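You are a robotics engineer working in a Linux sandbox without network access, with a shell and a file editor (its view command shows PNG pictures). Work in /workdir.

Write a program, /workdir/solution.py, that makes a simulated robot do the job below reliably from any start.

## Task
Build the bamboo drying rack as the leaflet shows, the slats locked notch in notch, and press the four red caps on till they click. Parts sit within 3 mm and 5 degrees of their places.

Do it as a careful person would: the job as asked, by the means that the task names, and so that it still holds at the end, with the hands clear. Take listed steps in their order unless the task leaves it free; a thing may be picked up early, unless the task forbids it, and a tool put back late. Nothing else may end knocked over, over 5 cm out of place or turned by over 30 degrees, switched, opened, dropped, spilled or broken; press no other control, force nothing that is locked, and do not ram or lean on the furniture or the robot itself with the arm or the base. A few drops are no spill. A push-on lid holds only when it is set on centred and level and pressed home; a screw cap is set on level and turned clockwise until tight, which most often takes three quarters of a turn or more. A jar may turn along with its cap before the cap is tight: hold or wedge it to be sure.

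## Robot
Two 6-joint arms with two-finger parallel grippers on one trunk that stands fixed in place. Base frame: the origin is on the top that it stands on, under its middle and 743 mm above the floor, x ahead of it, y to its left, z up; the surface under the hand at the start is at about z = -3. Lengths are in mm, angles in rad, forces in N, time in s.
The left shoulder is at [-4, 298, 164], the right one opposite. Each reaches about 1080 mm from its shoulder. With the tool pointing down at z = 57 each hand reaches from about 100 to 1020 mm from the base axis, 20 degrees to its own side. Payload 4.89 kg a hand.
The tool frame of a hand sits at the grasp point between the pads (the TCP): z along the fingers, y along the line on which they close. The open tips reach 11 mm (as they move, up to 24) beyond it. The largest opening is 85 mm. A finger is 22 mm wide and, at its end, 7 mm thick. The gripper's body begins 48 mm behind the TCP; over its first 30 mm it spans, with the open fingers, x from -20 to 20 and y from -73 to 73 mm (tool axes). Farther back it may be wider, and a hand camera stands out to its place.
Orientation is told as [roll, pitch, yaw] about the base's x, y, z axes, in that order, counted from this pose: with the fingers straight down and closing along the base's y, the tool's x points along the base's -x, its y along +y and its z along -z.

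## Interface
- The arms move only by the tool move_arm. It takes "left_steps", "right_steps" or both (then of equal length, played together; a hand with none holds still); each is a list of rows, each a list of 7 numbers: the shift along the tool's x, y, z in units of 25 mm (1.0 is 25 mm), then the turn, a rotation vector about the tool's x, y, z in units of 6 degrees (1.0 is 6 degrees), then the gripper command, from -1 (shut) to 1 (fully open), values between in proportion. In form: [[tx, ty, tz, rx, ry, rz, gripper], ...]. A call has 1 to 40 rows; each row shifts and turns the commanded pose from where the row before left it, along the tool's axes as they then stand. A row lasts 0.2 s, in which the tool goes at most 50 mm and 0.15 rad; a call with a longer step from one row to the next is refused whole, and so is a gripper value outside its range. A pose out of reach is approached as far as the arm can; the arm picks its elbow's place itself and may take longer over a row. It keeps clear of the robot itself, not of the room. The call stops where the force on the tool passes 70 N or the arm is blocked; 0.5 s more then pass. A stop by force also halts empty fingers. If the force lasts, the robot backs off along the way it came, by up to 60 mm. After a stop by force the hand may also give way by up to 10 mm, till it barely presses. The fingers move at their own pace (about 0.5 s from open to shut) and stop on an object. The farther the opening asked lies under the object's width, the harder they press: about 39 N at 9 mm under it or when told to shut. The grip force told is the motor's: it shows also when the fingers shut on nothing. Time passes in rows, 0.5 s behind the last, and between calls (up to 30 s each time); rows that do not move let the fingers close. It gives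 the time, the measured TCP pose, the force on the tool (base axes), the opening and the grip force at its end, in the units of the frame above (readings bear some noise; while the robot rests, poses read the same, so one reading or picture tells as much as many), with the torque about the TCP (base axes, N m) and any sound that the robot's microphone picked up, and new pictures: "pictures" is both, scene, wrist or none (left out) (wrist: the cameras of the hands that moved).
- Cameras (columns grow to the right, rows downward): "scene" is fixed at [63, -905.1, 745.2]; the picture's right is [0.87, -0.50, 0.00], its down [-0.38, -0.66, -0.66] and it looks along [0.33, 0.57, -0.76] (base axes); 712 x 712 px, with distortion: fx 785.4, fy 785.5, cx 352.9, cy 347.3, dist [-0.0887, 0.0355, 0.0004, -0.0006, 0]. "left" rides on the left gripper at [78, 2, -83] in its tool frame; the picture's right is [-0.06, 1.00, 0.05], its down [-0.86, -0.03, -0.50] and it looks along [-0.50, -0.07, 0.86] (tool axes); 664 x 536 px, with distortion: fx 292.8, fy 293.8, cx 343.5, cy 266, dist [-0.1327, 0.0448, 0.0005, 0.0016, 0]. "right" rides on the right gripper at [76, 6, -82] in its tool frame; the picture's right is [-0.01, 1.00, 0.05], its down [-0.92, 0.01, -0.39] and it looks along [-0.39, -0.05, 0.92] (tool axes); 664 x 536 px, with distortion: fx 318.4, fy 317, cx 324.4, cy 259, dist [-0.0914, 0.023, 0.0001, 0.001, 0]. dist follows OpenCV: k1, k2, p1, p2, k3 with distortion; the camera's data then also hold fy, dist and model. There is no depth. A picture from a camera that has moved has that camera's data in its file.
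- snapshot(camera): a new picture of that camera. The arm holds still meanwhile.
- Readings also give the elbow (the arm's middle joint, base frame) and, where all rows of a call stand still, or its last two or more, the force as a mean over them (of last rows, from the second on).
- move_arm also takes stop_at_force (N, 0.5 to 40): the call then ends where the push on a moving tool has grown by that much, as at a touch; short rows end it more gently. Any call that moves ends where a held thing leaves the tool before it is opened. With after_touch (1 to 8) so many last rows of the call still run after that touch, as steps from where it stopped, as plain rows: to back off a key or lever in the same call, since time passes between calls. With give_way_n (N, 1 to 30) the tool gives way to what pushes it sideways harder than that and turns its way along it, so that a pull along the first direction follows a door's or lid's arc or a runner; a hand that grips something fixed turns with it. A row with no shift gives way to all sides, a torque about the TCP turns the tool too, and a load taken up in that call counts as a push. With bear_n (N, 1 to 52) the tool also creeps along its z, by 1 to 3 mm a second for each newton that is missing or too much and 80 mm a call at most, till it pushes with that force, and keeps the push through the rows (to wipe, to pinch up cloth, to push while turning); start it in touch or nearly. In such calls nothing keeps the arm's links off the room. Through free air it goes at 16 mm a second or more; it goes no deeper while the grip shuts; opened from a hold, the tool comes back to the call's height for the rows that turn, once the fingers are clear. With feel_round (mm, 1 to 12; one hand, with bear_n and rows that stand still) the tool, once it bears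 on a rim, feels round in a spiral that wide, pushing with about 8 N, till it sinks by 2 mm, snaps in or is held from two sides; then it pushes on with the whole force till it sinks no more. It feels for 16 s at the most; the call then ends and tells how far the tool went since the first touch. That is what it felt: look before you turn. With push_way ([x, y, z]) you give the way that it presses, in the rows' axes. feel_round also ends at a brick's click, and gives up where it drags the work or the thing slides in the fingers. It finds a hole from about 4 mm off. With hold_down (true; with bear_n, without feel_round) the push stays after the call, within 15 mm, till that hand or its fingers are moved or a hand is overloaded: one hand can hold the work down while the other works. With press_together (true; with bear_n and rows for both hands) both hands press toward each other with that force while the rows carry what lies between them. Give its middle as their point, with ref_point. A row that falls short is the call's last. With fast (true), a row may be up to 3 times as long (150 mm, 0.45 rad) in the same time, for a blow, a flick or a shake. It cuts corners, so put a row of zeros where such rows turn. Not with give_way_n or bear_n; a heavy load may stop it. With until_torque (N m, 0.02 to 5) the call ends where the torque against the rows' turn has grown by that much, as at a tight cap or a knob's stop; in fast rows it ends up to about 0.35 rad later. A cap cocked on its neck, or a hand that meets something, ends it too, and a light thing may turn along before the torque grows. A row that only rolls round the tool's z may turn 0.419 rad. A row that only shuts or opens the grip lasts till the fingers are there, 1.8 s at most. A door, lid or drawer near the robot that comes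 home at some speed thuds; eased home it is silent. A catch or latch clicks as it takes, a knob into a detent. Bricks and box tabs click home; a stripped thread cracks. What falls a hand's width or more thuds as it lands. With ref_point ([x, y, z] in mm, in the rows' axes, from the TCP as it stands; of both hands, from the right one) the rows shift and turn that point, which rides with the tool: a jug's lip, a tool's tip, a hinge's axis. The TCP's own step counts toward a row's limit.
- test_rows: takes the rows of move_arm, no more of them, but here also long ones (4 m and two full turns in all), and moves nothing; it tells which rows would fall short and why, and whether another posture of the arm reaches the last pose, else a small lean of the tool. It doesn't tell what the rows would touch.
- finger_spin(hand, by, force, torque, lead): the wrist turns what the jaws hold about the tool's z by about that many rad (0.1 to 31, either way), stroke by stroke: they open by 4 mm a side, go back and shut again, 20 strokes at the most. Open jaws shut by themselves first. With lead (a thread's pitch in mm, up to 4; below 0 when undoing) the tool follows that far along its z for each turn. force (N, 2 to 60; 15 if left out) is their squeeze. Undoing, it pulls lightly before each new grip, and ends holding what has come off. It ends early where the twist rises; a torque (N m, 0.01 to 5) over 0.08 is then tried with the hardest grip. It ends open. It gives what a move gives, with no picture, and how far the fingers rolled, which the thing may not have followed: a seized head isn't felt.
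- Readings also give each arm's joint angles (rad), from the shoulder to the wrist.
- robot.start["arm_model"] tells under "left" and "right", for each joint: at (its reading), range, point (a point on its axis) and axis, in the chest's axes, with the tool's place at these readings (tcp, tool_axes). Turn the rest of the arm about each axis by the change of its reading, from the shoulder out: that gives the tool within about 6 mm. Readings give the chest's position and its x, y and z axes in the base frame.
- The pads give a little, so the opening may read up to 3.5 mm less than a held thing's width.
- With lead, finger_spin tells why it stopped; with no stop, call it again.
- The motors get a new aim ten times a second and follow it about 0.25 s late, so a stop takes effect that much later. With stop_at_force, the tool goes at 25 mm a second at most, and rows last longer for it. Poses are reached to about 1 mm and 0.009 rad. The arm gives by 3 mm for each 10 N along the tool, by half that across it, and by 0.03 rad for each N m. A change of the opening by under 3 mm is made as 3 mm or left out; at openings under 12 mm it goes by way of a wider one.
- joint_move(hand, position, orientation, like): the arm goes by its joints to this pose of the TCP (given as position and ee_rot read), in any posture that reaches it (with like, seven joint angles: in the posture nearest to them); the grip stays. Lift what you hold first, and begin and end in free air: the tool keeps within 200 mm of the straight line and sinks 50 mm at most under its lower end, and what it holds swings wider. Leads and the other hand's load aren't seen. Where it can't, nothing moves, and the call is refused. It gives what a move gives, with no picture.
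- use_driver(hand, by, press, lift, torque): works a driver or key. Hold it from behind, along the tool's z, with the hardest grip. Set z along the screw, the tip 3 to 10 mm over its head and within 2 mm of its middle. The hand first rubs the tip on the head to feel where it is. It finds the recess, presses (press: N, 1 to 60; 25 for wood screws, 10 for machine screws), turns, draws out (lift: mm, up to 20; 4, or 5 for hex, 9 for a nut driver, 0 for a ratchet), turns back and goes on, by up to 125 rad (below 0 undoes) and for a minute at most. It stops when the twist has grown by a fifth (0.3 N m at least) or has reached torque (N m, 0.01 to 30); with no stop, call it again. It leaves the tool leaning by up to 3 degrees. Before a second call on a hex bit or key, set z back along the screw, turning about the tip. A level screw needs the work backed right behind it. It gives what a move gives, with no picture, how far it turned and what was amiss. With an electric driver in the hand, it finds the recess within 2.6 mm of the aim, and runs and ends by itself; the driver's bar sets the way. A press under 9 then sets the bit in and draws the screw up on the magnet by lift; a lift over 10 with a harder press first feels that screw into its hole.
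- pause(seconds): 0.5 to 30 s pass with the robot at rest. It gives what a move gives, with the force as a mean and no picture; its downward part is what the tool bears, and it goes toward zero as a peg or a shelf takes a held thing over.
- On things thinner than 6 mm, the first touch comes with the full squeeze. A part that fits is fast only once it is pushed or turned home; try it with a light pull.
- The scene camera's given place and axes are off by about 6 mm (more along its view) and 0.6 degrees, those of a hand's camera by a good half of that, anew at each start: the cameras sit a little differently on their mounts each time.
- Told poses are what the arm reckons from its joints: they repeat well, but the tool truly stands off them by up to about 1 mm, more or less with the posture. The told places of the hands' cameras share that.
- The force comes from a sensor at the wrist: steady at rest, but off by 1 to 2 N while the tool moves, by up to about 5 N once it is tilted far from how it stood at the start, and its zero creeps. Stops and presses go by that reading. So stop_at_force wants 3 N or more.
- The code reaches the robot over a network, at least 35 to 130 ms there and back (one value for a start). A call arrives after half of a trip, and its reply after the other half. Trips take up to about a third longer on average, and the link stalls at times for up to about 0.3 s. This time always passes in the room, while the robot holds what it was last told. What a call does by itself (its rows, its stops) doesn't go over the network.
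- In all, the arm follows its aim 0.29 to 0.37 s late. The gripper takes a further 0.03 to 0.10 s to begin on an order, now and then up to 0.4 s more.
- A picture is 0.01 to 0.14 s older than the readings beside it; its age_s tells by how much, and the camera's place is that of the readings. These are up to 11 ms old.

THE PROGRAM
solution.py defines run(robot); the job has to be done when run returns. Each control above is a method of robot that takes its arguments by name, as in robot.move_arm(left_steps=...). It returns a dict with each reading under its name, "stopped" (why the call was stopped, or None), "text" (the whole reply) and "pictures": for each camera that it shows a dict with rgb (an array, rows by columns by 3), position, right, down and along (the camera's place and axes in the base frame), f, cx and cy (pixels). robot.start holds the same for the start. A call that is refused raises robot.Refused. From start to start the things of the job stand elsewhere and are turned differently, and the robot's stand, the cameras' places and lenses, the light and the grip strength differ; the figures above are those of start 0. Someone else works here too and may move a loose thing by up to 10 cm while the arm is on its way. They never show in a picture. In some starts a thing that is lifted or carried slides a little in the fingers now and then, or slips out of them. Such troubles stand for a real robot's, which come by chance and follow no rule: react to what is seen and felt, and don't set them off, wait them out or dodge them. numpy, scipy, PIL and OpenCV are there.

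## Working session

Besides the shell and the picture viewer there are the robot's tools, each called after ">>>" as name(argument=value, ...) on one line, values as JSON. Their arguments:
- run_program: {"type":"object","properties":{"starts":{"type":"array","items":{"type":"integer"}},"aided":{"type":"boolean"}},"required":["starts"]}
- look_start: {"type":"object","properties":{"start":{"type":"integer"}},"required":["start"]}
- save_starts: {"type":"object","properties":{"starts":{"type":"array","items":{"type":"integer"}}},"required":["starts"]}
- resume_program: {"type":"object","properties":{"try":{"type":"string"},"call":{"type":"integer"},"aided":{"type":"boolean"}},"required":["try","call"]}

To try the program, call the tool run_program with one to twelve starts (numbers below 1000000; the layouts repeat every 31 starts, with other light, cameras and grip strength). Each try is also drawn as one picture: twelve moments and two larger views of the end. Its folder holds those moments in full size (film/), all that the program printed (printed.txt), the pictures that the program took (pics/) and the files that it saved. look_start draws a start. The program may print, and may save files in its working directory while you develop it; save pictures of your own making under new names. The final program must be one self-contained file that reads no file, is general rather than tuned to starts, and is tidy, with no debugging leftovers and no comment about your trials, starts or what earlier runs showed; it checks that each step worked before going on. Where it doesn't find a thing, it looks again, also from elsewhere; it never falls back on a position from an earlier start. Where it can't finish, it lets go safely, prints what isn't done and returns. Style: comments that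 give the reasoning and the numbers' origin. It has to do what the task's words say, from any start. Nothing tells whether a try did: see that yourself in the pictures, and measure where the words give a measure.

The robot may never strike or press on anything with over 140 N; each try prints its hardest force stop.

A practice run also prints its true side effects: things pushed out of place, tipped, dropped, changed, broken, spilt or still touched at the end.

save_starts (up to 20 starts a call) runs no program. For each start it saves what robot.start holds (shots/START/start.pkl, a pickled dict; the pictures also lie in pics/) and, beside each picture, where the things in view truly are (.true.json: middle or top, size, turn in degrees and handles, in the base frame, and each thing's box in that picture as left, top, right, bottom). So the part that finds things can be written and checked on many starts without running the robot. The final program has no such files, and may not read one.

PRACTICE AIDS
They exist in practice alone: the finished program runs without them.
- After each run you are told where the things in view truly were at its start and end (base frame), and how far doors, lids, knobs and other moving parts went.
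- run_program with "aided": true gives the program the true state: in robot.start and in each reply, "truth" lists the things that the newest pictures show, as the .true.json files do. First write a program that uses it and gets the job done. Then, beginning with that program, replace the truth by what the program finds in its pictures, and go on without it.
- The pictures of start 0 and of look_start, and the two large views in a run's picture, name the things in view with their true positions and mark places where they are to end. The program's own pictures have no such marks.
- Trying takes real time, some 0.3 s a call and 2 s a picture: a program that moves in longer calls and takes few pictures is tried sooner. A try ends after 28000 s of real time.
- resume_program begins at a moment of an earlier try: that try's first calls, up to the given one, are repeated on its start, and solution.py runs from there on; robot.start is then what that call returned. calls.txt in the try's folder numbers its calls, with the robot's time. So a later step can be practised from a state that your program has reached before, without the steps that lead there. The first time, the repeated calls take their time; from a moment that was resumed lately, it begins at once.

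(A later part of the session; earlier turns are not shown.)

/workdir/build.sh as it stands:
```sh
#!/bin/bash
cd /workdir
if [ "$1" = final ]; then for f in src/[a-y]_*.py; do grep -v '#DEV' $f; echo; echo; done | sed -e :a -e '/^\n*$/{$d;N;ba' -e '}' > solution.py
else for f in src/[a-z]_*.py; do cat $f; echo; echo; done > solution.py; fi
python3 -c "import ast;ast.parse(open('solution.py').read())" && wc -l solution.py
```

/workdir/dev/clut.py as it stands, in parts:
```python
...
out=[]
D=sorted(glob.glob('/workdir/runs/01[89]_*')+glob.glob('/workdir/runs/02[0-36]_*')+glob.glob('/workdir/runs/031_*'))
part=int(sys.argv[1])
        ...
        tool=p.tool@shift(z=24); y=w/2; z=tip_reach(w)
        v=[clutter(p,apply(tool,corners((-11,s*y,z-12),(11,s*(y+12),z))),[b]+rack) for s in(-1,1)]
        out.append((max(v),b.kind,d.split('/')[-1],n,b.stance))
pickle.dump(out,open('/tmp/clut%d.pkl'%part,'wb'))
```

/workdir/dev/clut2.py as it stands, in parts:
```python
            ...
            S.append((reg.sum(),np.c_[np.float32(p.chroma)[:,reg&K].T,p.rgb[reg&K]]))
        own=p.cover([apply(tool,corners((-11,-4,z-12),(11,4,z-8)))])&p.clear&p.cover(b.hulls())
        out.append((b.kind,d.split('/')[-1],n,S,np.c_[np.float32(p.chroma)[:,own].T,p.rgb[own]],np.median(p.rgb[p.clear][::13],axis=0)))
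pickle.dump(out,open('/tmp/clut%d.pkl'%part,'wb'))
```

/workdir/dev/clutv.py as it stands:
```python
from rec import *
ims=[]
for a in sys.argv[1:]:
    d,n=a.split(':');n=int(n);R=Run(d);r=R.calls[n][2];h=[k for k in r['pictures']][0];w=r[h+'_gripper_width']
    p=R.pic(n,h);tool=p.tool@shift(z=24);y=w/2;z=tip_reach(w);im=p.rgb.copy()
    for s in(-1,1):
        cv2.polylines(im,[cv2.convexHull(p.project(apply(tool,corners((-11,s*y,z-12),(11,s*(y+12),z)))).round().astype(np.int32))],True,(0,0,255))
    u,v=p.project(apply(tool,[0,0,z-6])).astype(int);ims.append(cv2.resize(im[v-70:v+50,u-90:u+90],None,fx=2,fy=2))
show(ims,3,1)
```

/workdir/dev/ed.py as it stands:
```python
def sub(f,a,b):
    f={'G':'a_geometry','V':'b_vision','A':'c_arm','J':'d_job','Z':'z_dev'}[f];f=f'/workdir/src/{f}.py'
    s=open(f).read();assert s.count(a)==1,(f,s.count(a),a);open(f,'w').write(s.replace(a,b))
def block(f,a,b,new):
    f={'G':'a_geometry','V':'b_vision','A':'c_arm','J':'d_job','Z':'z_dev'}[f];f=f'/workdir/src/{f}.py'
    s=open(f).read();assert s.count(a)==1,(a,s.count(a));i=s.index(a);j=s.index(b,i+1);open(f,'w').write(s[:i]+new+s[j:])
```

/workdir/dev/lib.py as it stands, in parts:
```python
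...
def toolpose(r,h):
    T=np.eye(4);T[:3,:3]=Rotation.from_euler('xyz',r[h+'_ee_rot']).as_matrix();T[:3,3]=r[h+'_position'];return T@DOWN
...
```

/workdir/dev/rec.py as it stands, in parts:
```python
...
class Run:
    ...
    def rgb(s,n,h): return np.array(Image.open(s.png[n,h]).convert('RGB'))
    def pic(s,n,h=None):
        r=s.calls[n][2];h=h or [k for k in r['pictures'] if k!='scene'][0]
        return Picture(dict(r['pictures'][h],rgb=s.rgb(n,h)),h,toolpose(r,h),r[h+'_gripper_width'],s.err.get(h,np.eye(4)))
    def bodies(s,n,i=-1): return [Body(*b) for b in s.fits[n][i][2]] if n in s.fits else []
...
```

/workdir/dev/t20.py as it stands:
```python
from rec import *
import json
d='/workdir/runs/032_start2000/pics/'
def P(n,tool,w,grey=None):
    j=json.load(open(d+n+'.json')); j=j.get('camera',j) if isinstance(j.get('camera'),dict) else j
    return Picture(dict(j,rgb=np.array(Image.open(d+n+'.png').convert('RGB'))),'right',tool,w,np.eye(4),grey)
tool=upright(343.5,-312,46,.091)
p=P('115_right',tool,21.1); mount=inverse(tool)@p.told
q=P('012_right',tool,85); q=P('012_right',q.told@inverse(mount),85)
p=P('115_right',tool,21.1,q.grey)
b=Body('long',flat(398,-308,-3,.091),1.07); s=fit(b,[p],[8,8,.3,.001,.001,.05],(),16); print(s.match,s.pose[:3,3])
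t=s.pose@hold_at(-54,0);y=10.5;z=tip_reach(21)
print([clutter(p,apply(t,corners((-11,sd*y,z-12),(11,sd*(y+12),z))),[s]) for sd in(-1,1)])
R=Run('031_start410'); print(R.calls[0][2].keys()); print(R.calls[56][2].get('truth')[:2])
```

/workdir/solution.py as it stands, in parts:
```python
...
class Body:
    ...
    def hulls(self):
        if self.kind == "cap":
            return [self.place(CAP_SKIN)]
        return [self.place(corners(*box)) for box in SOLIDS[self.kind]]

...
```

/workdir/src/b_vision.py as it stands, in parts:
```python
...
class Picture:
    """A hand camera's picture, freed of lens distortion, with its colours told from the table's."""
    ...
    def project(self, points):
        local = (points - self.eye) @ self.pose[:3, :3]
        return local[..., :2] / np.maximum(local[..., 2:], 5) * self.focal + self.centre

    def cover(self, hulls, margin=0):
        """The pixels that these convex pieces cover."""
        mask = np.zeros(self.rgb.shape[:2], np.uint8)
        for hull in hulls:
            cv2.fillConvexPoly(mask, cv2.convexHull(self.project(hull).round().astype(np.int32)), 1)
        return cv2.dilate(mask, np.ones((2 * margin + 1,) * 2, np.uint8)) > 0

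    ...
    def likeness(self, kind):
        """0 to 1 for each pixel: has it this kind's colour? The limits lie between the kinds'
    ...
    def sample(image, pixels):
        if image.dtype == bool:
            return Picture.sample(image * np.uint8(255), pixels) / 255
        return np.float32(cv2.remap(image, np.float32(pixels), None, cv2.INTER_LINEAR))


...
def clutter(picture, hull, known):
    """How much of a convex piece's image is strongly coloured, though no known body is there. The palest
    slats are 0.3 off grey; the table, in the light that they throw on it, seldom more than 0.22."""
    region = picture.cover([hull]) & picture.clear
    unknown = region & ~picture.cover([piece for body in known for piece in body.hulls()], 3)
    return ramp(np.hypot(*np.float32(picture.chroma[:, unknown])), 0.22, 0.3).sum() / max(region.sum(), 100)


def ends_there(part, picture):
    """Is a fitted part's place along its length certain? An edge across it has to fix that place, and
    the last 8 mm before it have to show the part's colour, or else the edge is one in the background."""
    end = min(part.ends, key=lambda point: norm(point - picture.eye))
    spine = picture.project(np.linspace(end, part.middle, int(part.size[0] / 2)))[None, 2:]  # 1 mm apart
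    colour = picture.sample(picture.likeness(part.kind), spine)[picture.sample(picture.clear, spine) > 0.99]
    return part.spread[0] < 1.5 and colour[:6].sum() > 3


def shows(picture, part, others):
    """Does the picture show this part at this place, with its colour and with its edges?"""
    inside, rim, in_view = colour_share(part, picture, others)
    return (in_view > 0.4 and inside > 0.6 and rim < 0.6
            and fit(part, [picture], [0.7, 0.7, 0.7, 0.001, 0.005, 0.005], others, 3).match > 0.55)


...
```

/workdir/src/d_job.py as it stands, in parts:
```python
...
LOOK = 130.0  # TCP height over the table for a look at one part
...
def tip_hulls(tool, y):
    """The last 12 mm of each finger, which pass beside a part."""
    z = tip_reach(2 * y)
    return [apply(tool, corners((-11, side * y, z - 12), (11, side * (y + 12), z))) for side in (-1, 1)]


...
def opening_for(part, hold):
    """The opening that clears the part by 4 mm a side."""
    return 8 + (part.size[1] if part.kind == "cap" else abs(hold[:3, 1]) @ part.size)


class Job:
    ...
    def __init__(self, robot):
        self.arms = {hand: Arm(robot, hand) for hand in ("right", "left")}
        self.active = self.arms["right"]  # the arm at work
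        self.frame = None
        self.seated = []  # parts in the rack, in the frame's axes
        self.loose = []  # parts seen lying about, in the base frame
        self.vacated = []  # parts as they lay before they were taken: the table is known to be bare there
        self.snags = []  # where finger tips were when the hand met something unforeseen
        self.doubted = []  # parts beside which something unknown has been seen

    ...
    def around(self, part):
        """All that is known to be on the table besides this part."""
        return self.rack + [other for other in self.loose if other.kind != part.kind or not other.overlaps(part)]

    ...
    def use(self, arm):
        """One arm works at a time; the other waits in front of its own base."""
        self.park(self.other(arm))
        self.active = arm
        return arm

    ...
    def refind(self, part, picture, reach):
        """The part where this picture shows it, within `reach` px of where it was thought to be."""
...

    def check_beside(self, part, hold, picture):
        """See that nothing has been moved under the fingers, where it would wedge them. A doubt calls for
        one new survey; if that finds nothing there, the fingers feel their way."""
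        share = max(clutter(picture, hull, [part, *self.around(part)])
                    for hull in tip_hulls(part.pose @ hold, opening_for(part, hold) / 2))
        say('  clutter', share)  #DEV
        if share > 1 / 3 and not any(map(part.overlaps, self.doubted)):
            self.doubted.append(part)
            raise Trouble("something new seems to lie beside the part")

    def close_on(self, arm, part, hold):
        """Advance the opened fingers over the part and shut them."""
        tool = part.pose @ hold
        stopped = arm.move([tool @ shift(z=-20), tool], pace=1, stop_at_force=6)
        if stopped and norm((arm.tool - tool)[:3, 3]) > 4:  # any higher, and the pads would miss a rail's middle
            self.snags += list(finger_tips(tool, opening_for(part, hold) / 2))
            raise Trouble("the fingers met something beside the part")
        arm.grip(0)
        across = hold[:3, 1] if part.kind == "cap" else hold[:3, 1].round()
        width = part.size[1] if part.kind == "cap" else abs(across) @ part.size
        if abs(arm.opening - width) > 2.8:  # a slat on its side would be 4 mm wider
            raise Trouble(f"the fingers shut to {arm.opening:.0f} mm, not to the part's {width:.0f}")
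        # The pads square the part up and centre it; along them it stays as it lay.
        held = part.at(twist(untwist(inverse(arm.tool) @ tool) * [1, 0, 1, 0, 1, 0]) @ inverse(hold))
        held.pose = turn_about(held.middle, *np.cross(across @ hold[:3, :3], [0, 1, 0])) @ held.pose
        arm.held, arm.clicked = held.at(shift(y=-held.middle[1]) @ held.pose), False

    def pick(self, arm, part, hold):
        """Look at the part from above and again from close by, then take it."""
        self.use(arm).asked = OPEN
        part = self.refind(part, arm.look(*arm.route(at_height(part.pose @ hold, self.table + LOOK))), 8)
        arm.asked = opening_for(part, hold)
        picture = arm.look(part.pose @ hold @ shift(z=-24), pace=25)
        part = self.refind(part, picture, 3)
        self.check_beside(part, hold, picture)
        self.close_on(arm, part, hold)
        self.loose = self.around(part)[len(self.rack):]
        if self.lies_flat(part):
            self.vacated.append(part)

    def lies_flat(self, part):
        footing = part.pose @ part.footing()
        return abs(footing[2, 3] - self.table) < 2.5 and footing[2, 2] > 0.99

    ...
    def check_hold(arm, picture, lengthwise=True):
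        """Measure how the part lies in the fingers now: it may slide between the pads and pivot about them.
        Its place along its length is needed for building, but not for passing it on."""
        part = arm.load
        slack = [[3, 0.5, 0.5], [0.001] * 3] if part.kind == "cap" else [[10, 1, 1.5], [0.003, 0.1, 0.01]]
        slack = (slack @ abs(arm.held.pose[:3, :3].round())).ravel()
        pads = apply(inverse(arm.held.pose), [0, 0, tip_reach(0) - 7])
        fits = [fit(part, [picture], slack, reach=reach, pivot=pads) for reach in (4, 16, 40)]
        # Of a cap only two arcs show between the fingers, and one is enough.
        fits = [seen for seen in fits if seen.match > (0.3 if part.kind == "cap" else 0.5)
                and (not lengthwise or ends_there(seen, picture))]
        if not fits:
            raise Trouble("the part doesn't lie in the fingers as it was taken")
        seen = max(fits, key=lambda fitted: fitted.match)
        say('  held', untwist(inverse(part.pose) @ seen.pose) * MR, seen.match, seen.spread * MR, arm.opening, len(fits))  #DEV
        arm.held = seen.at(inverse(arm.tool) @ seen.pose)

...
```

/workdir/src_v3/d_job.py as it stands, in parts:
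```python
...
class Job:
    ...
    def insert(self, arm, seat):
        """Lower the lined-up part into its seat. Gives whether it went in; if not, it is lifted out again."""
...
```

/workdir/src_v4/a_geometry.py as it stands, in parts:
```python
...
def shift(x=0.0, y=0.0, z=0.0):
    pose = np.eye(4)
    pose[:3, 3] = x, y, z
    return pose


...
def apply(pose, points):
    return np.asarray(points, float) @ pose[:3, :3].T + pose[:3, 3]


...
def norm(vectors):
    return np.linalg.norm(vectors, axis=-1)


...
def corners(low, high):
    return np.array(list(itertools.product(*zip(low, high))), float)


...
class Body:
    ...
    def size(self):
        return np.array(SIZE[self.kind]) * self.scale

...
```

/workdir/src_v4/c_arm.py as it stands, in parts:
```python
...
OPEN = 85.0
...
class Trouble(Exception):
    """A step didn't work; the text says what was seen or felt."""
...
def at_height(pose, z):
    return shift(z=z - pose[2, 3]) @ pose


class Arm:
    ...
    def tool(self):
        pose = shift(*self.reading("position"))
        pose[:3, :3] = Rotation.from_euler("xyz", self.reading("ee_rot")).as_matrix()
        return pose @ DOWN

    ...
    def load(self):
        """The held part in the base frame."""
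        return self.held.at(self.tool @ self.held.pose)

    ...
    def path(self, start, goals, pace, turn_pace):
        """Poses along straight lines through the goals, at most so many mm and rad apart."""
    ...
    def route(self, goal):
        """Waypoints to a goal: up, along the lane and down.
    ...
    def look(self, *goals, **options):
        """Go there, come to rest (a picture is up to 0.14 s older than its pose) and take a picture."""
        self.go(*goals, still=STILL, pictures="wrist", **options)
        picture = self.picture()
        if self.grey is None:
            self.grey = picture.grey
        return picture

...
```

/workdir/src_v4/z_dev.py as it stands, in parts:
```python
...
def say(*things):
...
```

View /workdir/v/m.png

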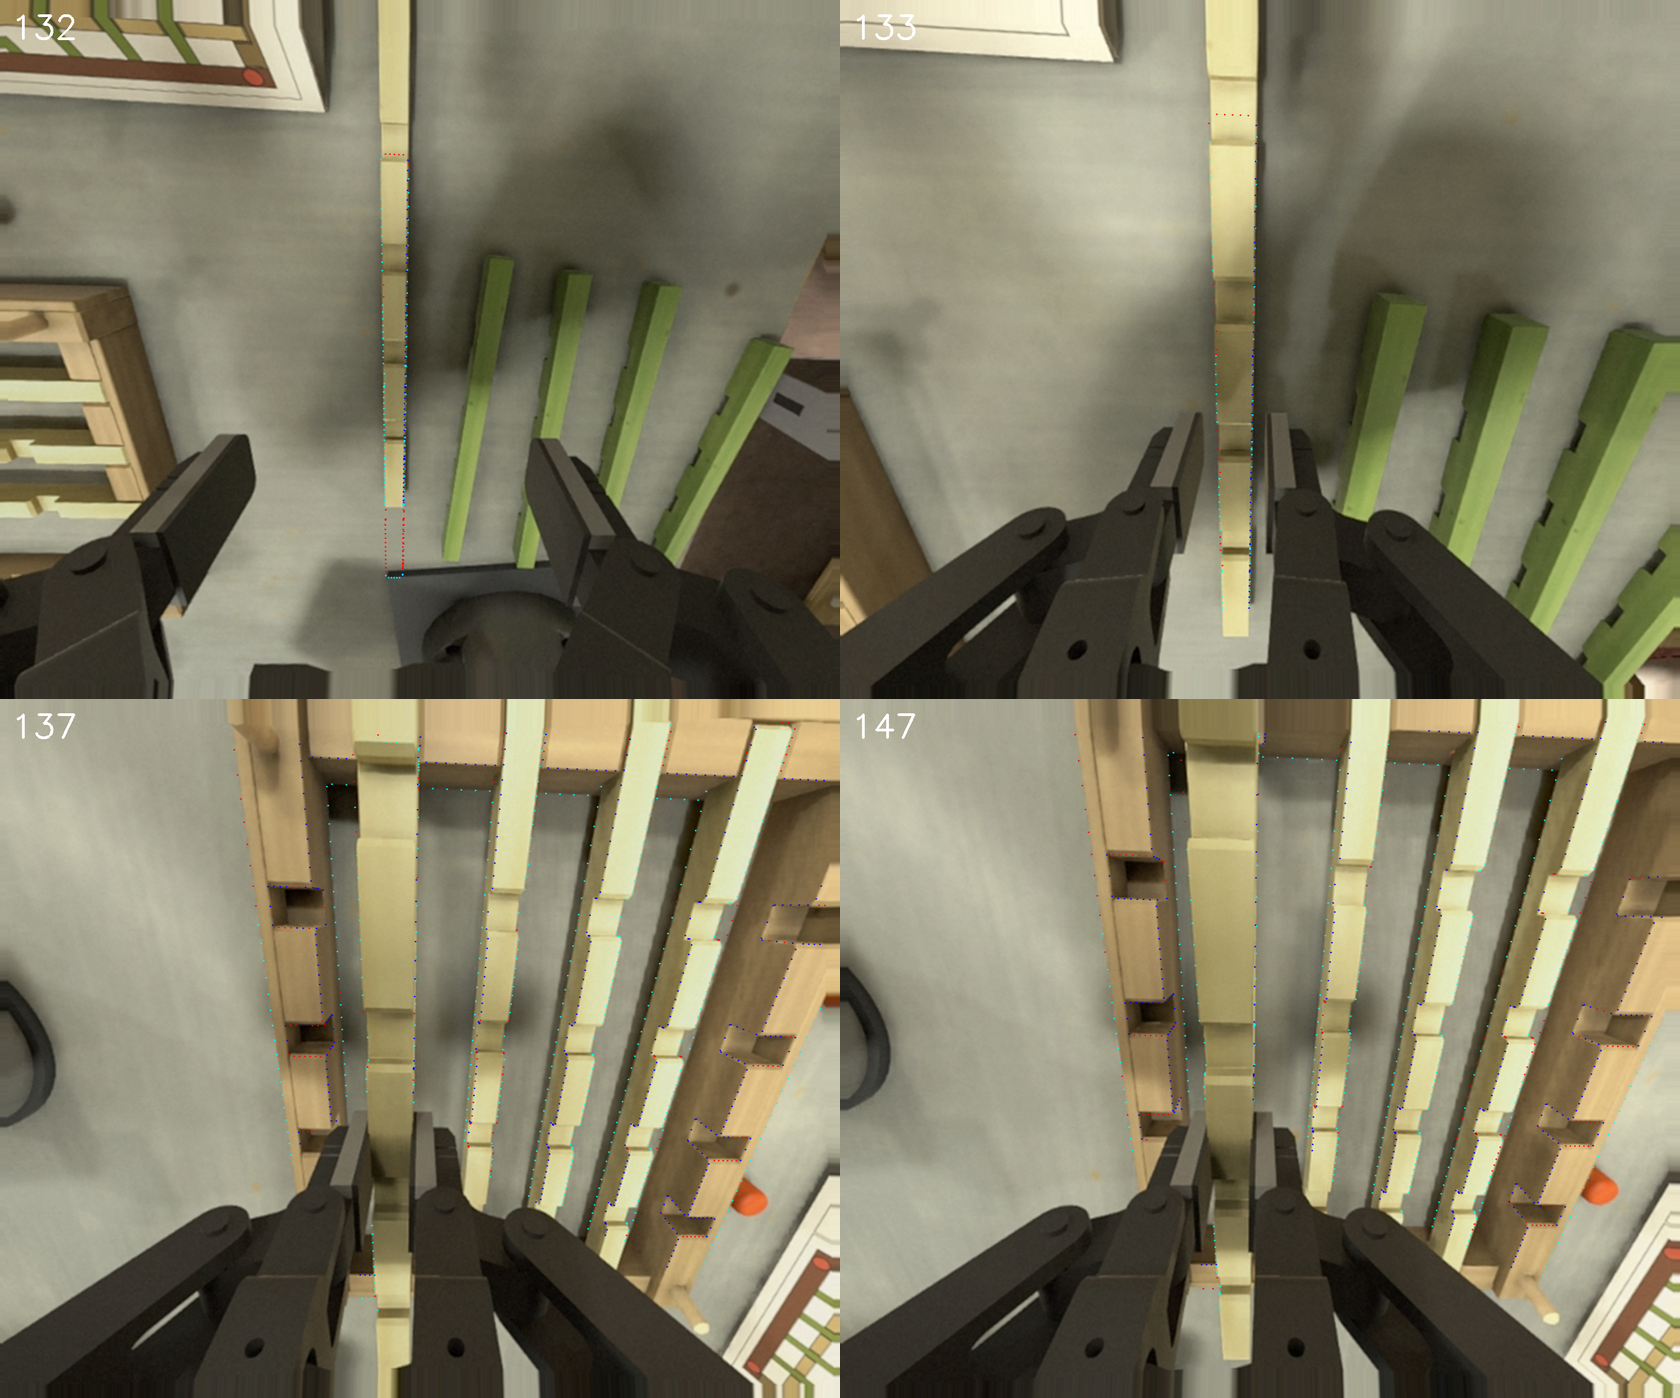

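```bash
cd /workdir && python3 - <<'EOF'
import sys; sys.path.insert(0,'dev')
from ed import *
block('V','def ends_there(','def shows(','''def coloured_to_end(part, picture):
    """Do the last 8 mm in view, at the part's end nearer the camera, show its colour?"""
    end = min(part.ends, key=lambda point: norm(point - picture.eye))
    spine = picture.project(np.linspace(end, part.middle, int(part.size[0] / 2)))[None, 2:]  # 1 mm apart
    colour = picture.sample(picture.likeness(part.kind), spine)[picture.sample(picture.clear, spine) > 0.99]
    return colour[:6].sum() > 3


''')
sub('J','''        fits = [seen for seen in fits if seen.match > (0.3 if part.kind == "cap" else 0.5)
                and (not lengthwise or ends_there(seen, picture))]
''','''        fits = [seen for seen in fits if seen.match > (0.3 if part.kind == "cap" else 0.5)]
        if lengthwise:  # an edge across it has to fix that place: its own, not one in the background
            fits = [seen for seen in fits if seen.spread[0] < 1.5 and coloured_to_end(seen, picture)]
''')
block('J','    def check_beside(','    def close_on(','''    def check_site(self, part, hold, picture):
        """See to what a fit can't tell: that nothing has been moved under the fingers, where it would wedge
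        them, and that a bar hasn't been moved along its own edges. A doubt calls for one new survey; if
        that finds the part in the same place, the fingers feel their way."""
        spaces, ends_early = tip_hulls(part.pose @ hold, opening_for(part, hold) / 2), False
        if part.kind != "cap":
            x, y, z = part.size / [2, 2, 1]
            spaces += [apply(part.pose, corners((side * x, -y, z), (side * (x + 20), y, z))) for side in (-1, 1)]
            ends_early = not coloured_to_end(part, picture)
        filled = max(clutter(picture, space, [part, *self.around(part)]) for space in spaces) > 1 / 3
        say('  clutter', np.array([clutter(picture, space, [part, *self.around(part)]) for space in spaces]), ends_early)  #DEV
        if (filled or ends_early) and not any(map(part.overlaps, self.doubted)):
            self.doubted.append(part)
            raise Trouble("the part, or something next to it, seems to have been moved")

''')
sub('J','''# parts beside which something unknown has been seen''','''# parts whose close look has already called for a new survey''')
block('J','    def pick(','    def lies_flat(','''    def pick(self, arm, part, hold):
        """Look at the part from above and again from close by, then take it."""
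        self.loose = self.around(part)[len(self.rack):]  # after any trouble it is to be found afresh
        self.use(arm).asked = OPEN
        part = self.refind(part, arm.look(*arm.route(at_height(part.pose @ hold, self.table + LOOK))), 8)
        arm.asked = opening_for(part, hold)
        picture = arm.look(part.pose @ hold @ shift(z=-24), pace=25)
        part = self.refind(part, picture, 3)
        self.check_site(part, hold, picture)
        self.close_on(arm, part, hold)
        if self.lies_flat(part):
            self.vacated.append(part)

''')
EOF
grep -n "ends_there\|check_beside" src/*.py
cd dev && python3 - <<'EOF'
s=open('clut.py').read()
s=s.replace("runs/031_*","runs/03[15]_*")
i=s.index("        v=[clutter");j=s.index("pickle.dump")
s=s[:i]+'''        v=max(clutter(p,hh,[b]+rack) for hh in tip_hulls(tool,y)); X,Y,Z=b.size/[2,2,1]
        e=max(clutter(p,apply(b.pose,corners((sd*X,-Y,Z),(sd*(X+20),Y,Z))),[b]+rack) for sd in(-1,1))*(b.kind!='cap')
        out.append((v,e,b.kind!='cap' and not coloured_to_end(b,p),b.kind,d.split('/')[-1],n))
'''+s[j:]
open('clut.py','w').write(s)
EOF
(timeout 550 python3 clut.py 0 & timeout 550 python3 clut.py 1; wait) && python3 - <<'EOF'
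import pickle,numpy as np
out=sum((pickle.load(open('/tmp/clut%d.pkl'%i,'rb')) for i in(0,1)),[]);print(len(out))
for o in sorted(out,key=lambda o:o[4:]):
    if max(o[:3])>.3: print('%.2f %.2f %d %s %s:%d'%o)
EOF
```

```text
779
0.47 0.61 0 rail 018_start0:110
0.35 0.00 0 long 020_start177:76
0.31 0.00 0 long 020_start183:48
0.31 0.00 0 long 031_start400:47
0.35 0.00 0 long 035_start177:76
0.40 0.00 0 long 035_start2000:205
0.43 0.00 0 long 035_start2000:236
0.88 0.00 0 long 035_start400:47
0.85 0.00 0 long 035_start400:78
0.91 0.00 0 long 035_start400:233
```

```bash
cd /workdir/dev && cat > t21.py <<'EOF'
from rec import *
for a in sys.argv[1:]:
    d,n=a.split(':');n=int(n);R=Run(d);grey={}
    for m,c in R.calls.items():
        for h in c[2].get('pictures',{}):
            if m and h!='scene' and h not in grey: grey[h]=R.pic(m,h).grey
    r=R.calls[n][2];h=[k for k in r['pictures']][0];w=r[h+'_gripper_width']
    p=Picture(dict(r['pictures'][h],rgb=R.rgb(n,h)),h,toolpose(r,h),w,R.err[h],grey[h]);b=R.bodies(n,0)[0];X,Y,Z=b.size/[2,2,1]
    print(a,h,'grey',grey[h],'own',R.pic(n,h).grey)
    for hh in tip_hulls(p.tool@shift(z=24),w/2)+[apply(b.pose,corners((sd*X,-Y,Z),(sd*(X+k),Y,Z))) for k in(20,-20) for sd in(-1,1)]:
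        m=p.cover([hh])&p.clear
        if m.any(): print('   ',m.sum(),np.median(np.float32(p.chroma[:,m]),axis=1),np.median(p.rgb[m],axis=0),'like %.2f'%p.likeness(b.kind)[m].mean())
EOF
python3 t21.py 035_start400:133 035_start400:47 031_start400:47 035_start2000:205; python3 clutv.py 035_start400:47 031_start400:47 035_start2000:205
```

```text
035_start400:133 left grey [0.02 0.16] own [0.01 0.19]
    1025 [0.01 0.06] [79. 77. 60.] like 0.03
    826 [0.01 0.12] [54.5 53.  38. ] like 0.30
    3455 [0.03 0.23] [230. 220. 149.] like 0.95
    3208 [0.03 0.23] [228. 217. 146.] like 0.96
035_start400:47 right grey [0.04 0.14] own [0.04 0.16]
    944 [0.03 0.1 ] [54.5 51.  40. ] like 0.39
    867 [0.07 0.31] [32. 27. 16.] like 0.97
    3958 [0.01 0.04] [128. 122. 102.] like 0.06
    3211 [0.09 0.34] [149. 131.  83.] like 1.00
031_start400:47 right grey [0.04 0.14] own [0.04 0.16]
    927 [0.03 0.1 ] [50. 46. 36.] like 0.41
    849 [0.04 0.18] [41. 37. 26.] like 0.64
    3934 [0.01 0.04] [113. 108.  91.] like 0.07
    3259 [0.09 0.35] [140. 122.  77.] like 0.99
035_start2000:205 left grey [-0.04  0.12] own [-0.05  0.13]
    922 [0.04 0.24] [19. 19. 11.] like 0.83
    876 [-0.  0.] [54. 57. 48.] like 0.01
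    3658 [-0.    0.01] [75. 79. 67.] like 0.02
    2912 [0.13 0.41] [135. 123.  74.] like 1.00
```

View /workdir/v/m.png

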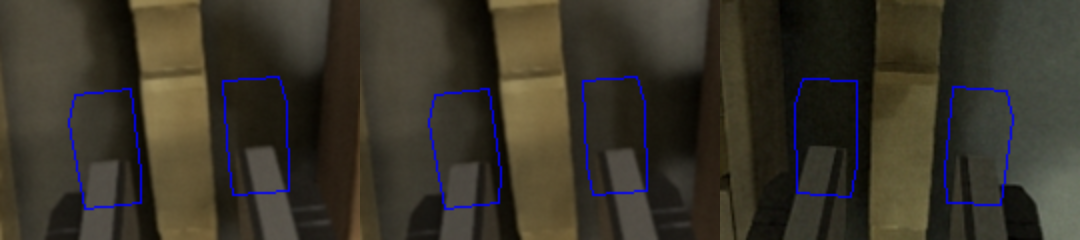

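```bash
cd /workdir/dev && python3 - <<'EOF'
s=open('clut2.py').read().replace("runs/031_*","runs/03[15]_*")
s=s.replace("        own=p.cover(","""        X,Y,Z=b.size/[2,2,1];E=[]
        for k in (20,-20)*(b.kind!='cap'):
            for sd in(-1,1):
                reg=p.cover([apply(b.pose,corners((sd*X,-Y,Z),(sd*(X+k),Y,Z)))])&p.clear;m=reg&K if k>0 else reg
                (S if k>0 else E).append((reg.sum(),np.c_[np.float32(p.chroma)[:,m].T,p.rgb[m]]))
        own=p.cover(""").replace("axis=0)))","axis=0),E))")
open('clut2.py','w').write(s)
EOF
(timeout 550 python3 clut2.py 0 & timeout 550 python3 clut2.py 1; wait) && cat > clutr2.py <<'EOF'
import pickle,numpy as np
out=sum((pickle.load(open('/tmp/clut%d.pkl'%i,'rb')) for i in(0,1)),[])
for P,T in ((.5,.2),(.5,.23),(.5,.26),(1,.16),(1,.2),(1,.25)):
    print('P,T',P,T)
    f=lambda a,m:(np.hypot(a[:,0],a[:,1])*(a[:,2:].max(1)/m.max())**P>T) if len(a) else np.zeros(0)
    for k in ('long','short','rail','cap'):
        o=[x for x in out if x[0]==k]
        fa=sorted(((max(f(a,x[5]).sum()/max(N,100) for N,a in x[3]),x[1],x[2]) for x in o),reverse=True)
        own=[f(x[4],x[5]).mean() for x in o if len(x[4])>20];end=[f(a,x[5]).mean() for x in o for N,a in x[6] if N>300]
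        print('  ',k,'FA: %d/%d'%(sum(a[0]>1/3 for a in fa),len(fa)),'own %.2f end %.2f'%(np.mean(np.array(own)>.6),np.mean(np.array(end or [1])>.5)),' '.join('%.2f %s:%d'%a for a in fa[:3]))
EOF
python3 clutr2.py
```

```text
P,T 0.5 0.2
   long FA: 3/213 own 1.00 end 1.00 0.92 035_start400:133 0.35 035_start177:76 0.35 020_start177:76
   short FA: 0/244 own 1.00 end 1.00 0.18 019_start132:317 0.14 020_start170:215 0.10 035_start400:352
   rail FA: 1/114 own 1.00 end 1.00 0.67 018_start0:110 0.11 023_start314:265 0.07 026_start1021:196
   cap FA: 0/208 own 1.00 end 1.00 0.06 035_start400:462 0.03 026_start1021:231 0.02 018_start3:255
P,T 0.5 0.23
   long FA: 3/213 own 1.00 end 1.00 0.91 035_start400:133 0.34 035_start177:76 0.34 020_start177:76
   short FA: 0/244 own 1.00 end 1.00 0.13 020_start170:215 0.07 035_start183:262 0.06 023_start311:282
   rail FA: 1/114 own 1.00 end 1.00 0.65 018_start0:110 0.10 023_start314:265 0.06 026_start1021:196
   cap FA: 0/208 own 1.00 end 1.00 0.06 035_start400:462 0.01 031_start410:433 0.01 018_start10:165
P,T 0.5 0.26
   long FA: 1/213 own 0.98 end 1.00 0.89 035_start400:133 0.33 035_start177:76 0.32 020_start177:76
   short FA: 0/244 own 1.00 end 1.00 0.11 020_start170:215 0.06 035_start183:262 0.05 023_start311:282
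   rail FA: 1/114 own 1.00 end 1.00 0.64 018_start0:110 0.09 023_start314:265 0.05 026_start1021:196
   cap FA: 0/208 own 1.00 end 1.00 0.05 035_start400:462 0.01 018_start10:165 0.01 031_start410:433
P,T 1 0.16
   long FA: 3/213 own 1.00 end 1.00 0.93 035_start400:133 0.35 035_start177:76 0.35 020_start177:76
   short FA: 0/244 own 1.00 end 1.00 0.32 019_start132:317 0.20 035_start400:352 0.17 031_start400:228
   rail FA: 1/114 own 1.00 end 1.00 0.68 018_start0:110 0.08 023_start314:265 0.03 026_start1021:196
   cap FA: 0/208 own 1.00 end 1.00 0.08 026_start1021:231 0.07 035_start400:462 0.03 022_start198:318
P,T 1 0.2
   long FA: 3/213 own 1.00 end 1.00 0.93 035_start400:133 0.34 035_start177:76 0.34 020_start177:76
   short FA: 0/244 own 1.00 end 1.00 0.14 020_start170:215 0.11 035_start183:262 0.08 035_start400:352
   rail FA: 1/114 own 1.00 end 1.00 0.66 018_start0:110 0.05 023_start314:265 0.01 026_start1021:196
   cap FA: 0/208 own 1.00 end 1.00 0.06 035_start400:462 0.04 026_start1021:231 0.01 018_start3:255
P,T 1 0.25
   long FA: 1/213 own 0.97 end 1.00 0.92 035_start400:133 0.31 035_start177:76 0.31 020_start177:76
   short FA: 0/244 own 1.00 end 1.00 0.13 020_start170:215 0.08 035_start183:262 0.02 019_start132:317
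   rail FA: 1/114 own 0.89 end 1.00 0.64 018_start0:110 0.03 023_start314:265 0.00 026_start1021:214
   cap FA: 0/208 own 1.00 end 1.00 0.05 035_start400:462 0.01 018_start10:165 0.01 031_start410:433
```

```bash
cd /workdir && python3 - <<'EOF'
import sys; sys.path.insert(0,'dev')
from ed import *
block('V','def clutter(','def coloured_to_end(','''def clutter(picture, hull, known):
    """How much of a convex piece's image is coloured, though no known body is there.

    A slat in full light is paler than the shade that it tints beside itself, so colour is weighed by
    brightness. Parts then lie over 0.25 off grey, and the table under 0.2."""
    region = picture.cover([hull]) & picture.clear
    unknown = region & ~picture.cover([piece for body in known for piece in body.hulls()], 3)
    brightness = picture.rgb[unknown].max(1) / max(1, np.median(picture.rgb[picture.clear].max(1)))
    colour = np.hypot(*np.float32(picture.chroma[:, unknown])) * np.sqrt(brightness)
    return (colour > 0.2).sum() / max(region.sum(), 100)


''')
EOF
cd dev && python3 t20.py | head -2; (timeout 550 python3 clut.py 0 & timeout 550 python3 clut.py 1; wait) && python3 - <<'EOF'
import pickle,numpy as np
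out=sum((pickle.load(open('/tmp/clut%d.pkl'%i,'rb')) for i in(0,1)),[]);print(len(out))
for o in sorted(out,key=lambda o:o[4:]):
    if max(o[:3])>.25: print('%.2f %.2f %d %s %s:%d'%o)
EOF
cd .. && ./build.sh final && python3 dev/lint.py; md5sum solution.py; cp solution.py dev/final_v3.py; diff dev/final_v2.py solution.py
```

```text
0.608 [ 396.13 -305.61   -3.02]
[np.float64(0.48244734202607825), np.float64(0.0)]
779
0.47 0.67 0 rail 018_start0:110
0.35 0.00 0 long 020_start177:76
0.35 0.00 0 long 035_start177:76
0.00 0.92 0 long 035_start400:133
1756 solution.py
undefined set()
leftover 744     """A step didn't work; the text says what was seen or felt."""
leftover 1749     """Build the rack. In any case end with both hands empty and parked, and say what isn't done."""
no docstring: ['__init__', '__init__', '__init__', '__init__']
e427cc9c7a0de8f05093f1b30daacba2  solution.py
670,672c670,683
< def ends_there(part, picture):
<     """Is a fitted part's place along its length certain? An edge across it has to fix that place, and
<     the last 8 mm before it have to show the part's colour, or else the edge is one in the background."""
---
> def clutter(picture, hull, known):
>     """How much of a convex piece's image is coloured, though no known body is there.
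> 
>     A slat in full light is paler than the shade that it tints beside itself, so colour is weighed by
>     brightness. Parts then lie over 0.25 off grey, and the table under 0.2."""
>     region = picture.cover([hull]) & picture.clear
>     unknown = region & ~picture.cover([piece for body in known for piece in body.hulls()], 3)
>     brightness = picture.rgb[unknown].max(1) / max(1, np.median(picture.rgb[picture.clear].max(1)))
>     colour = np.hypot(*np.float32(picture.chroma[:, unknown])) * np.sqrt(brightness)
>     return (colour > 0.2).sum() / max(region.sum(), 100)
> 
> 
> def coloured_to_end(part, picture):
>     """Do the last 8 mm in view, at the part's end nearer the camera, show its colour?"""
676c687
<     return part.spread[0] < 1.5 and colour[:6].sum() > 3
---
>     return colour[:6].sum() > 3
973a985,990
> def tip_hulls(tool, y):
>     """The last 12 mm of each finger, which pass beside a part."""
>     z = tip_reach(2 * y)
>     return [apply(tool, corners((-11, side * y, z - 12), (11, side * (y + 12), z))) for side in (-1, 1)]
> 
> 
995a1013
>         self.doubted = []  # parts whose close look has already called for a new survey
1353a1372,1385
>     def check_site(self, part, hold, picture):
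>         """See to what a fit can't tell: that nothing has been moved under the fingers, where it would wedge
>         them, and that a bar hasn't been moved along its own edges. A doubt calls for one new survey; if
>         that finds the part in the same place, the fingers feel their way."""
>         spaces, ends_early = tip_hulls(part.pose @ hold, opening_for(part, hold) / 2), False
>         if part.kind != "cap":
>             x, y, z = part.size / [2, 2, 1]
>             spaces += [apply(part.pose, corners((side * x, -y, z), (side * (x + 20), y, z))) for side in (-1, 1)]
>             ends_early = not coloured_to_end(part, picture)
>         filled = max(clutter(picture, space, [part, *self.around(part)]) for space in spaces) > 1 / 3
>         if (filled or ends_early) and not any(map(part.overlaps, self.doubted)):
>             self.doubted.append(part)
>             raise Trouble("the part, or something next to it, seems to have been moved")
> 
1357c1389
<         stopped = arm.move([tool @ shift(z=-20), tool], pace=2, stop_at_force=6)
---
>         stopped = arm.move([tool @ shift(z=-20), tool], pace=1, stop_at_force=6)
1372a1405
>         self.loose = self.around(part)[len(self.rack):]  # after any trouble it is to be found afresh
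1376c1409,1411
<         part = self.refind(part, arm.look(part.pose @ hold @ shift(z=-24), pace=25), 3)
---
>         picture = arm.look(part.pose @ hold @ shift(z=-24), pace=25)
>         part = self.refind(part, picture, 3)
>         self.check_site(part, hold, picture)
1378d1412
<         self.loose = self.around(part)[len(self.rack):]
1514,1515c1548,1550
<         fits = [seen for seen in fits if seen.match > (0.3 if part.kind == "cap" else 0.5)
<                 and (not lengthwise or ends_there(seen, picture))]
---
>         fits = [seen for seen in fits if seen.match > (0.3 if part.kind == "cap" else 0.5)]
>         if lengthwise:  # an edge across it has to fix that place: its own, not one in the background
>             fits = [seen for seen in fits if seen.spread[0] < 1.5 and coloured_to_end(seen, picture)]
```

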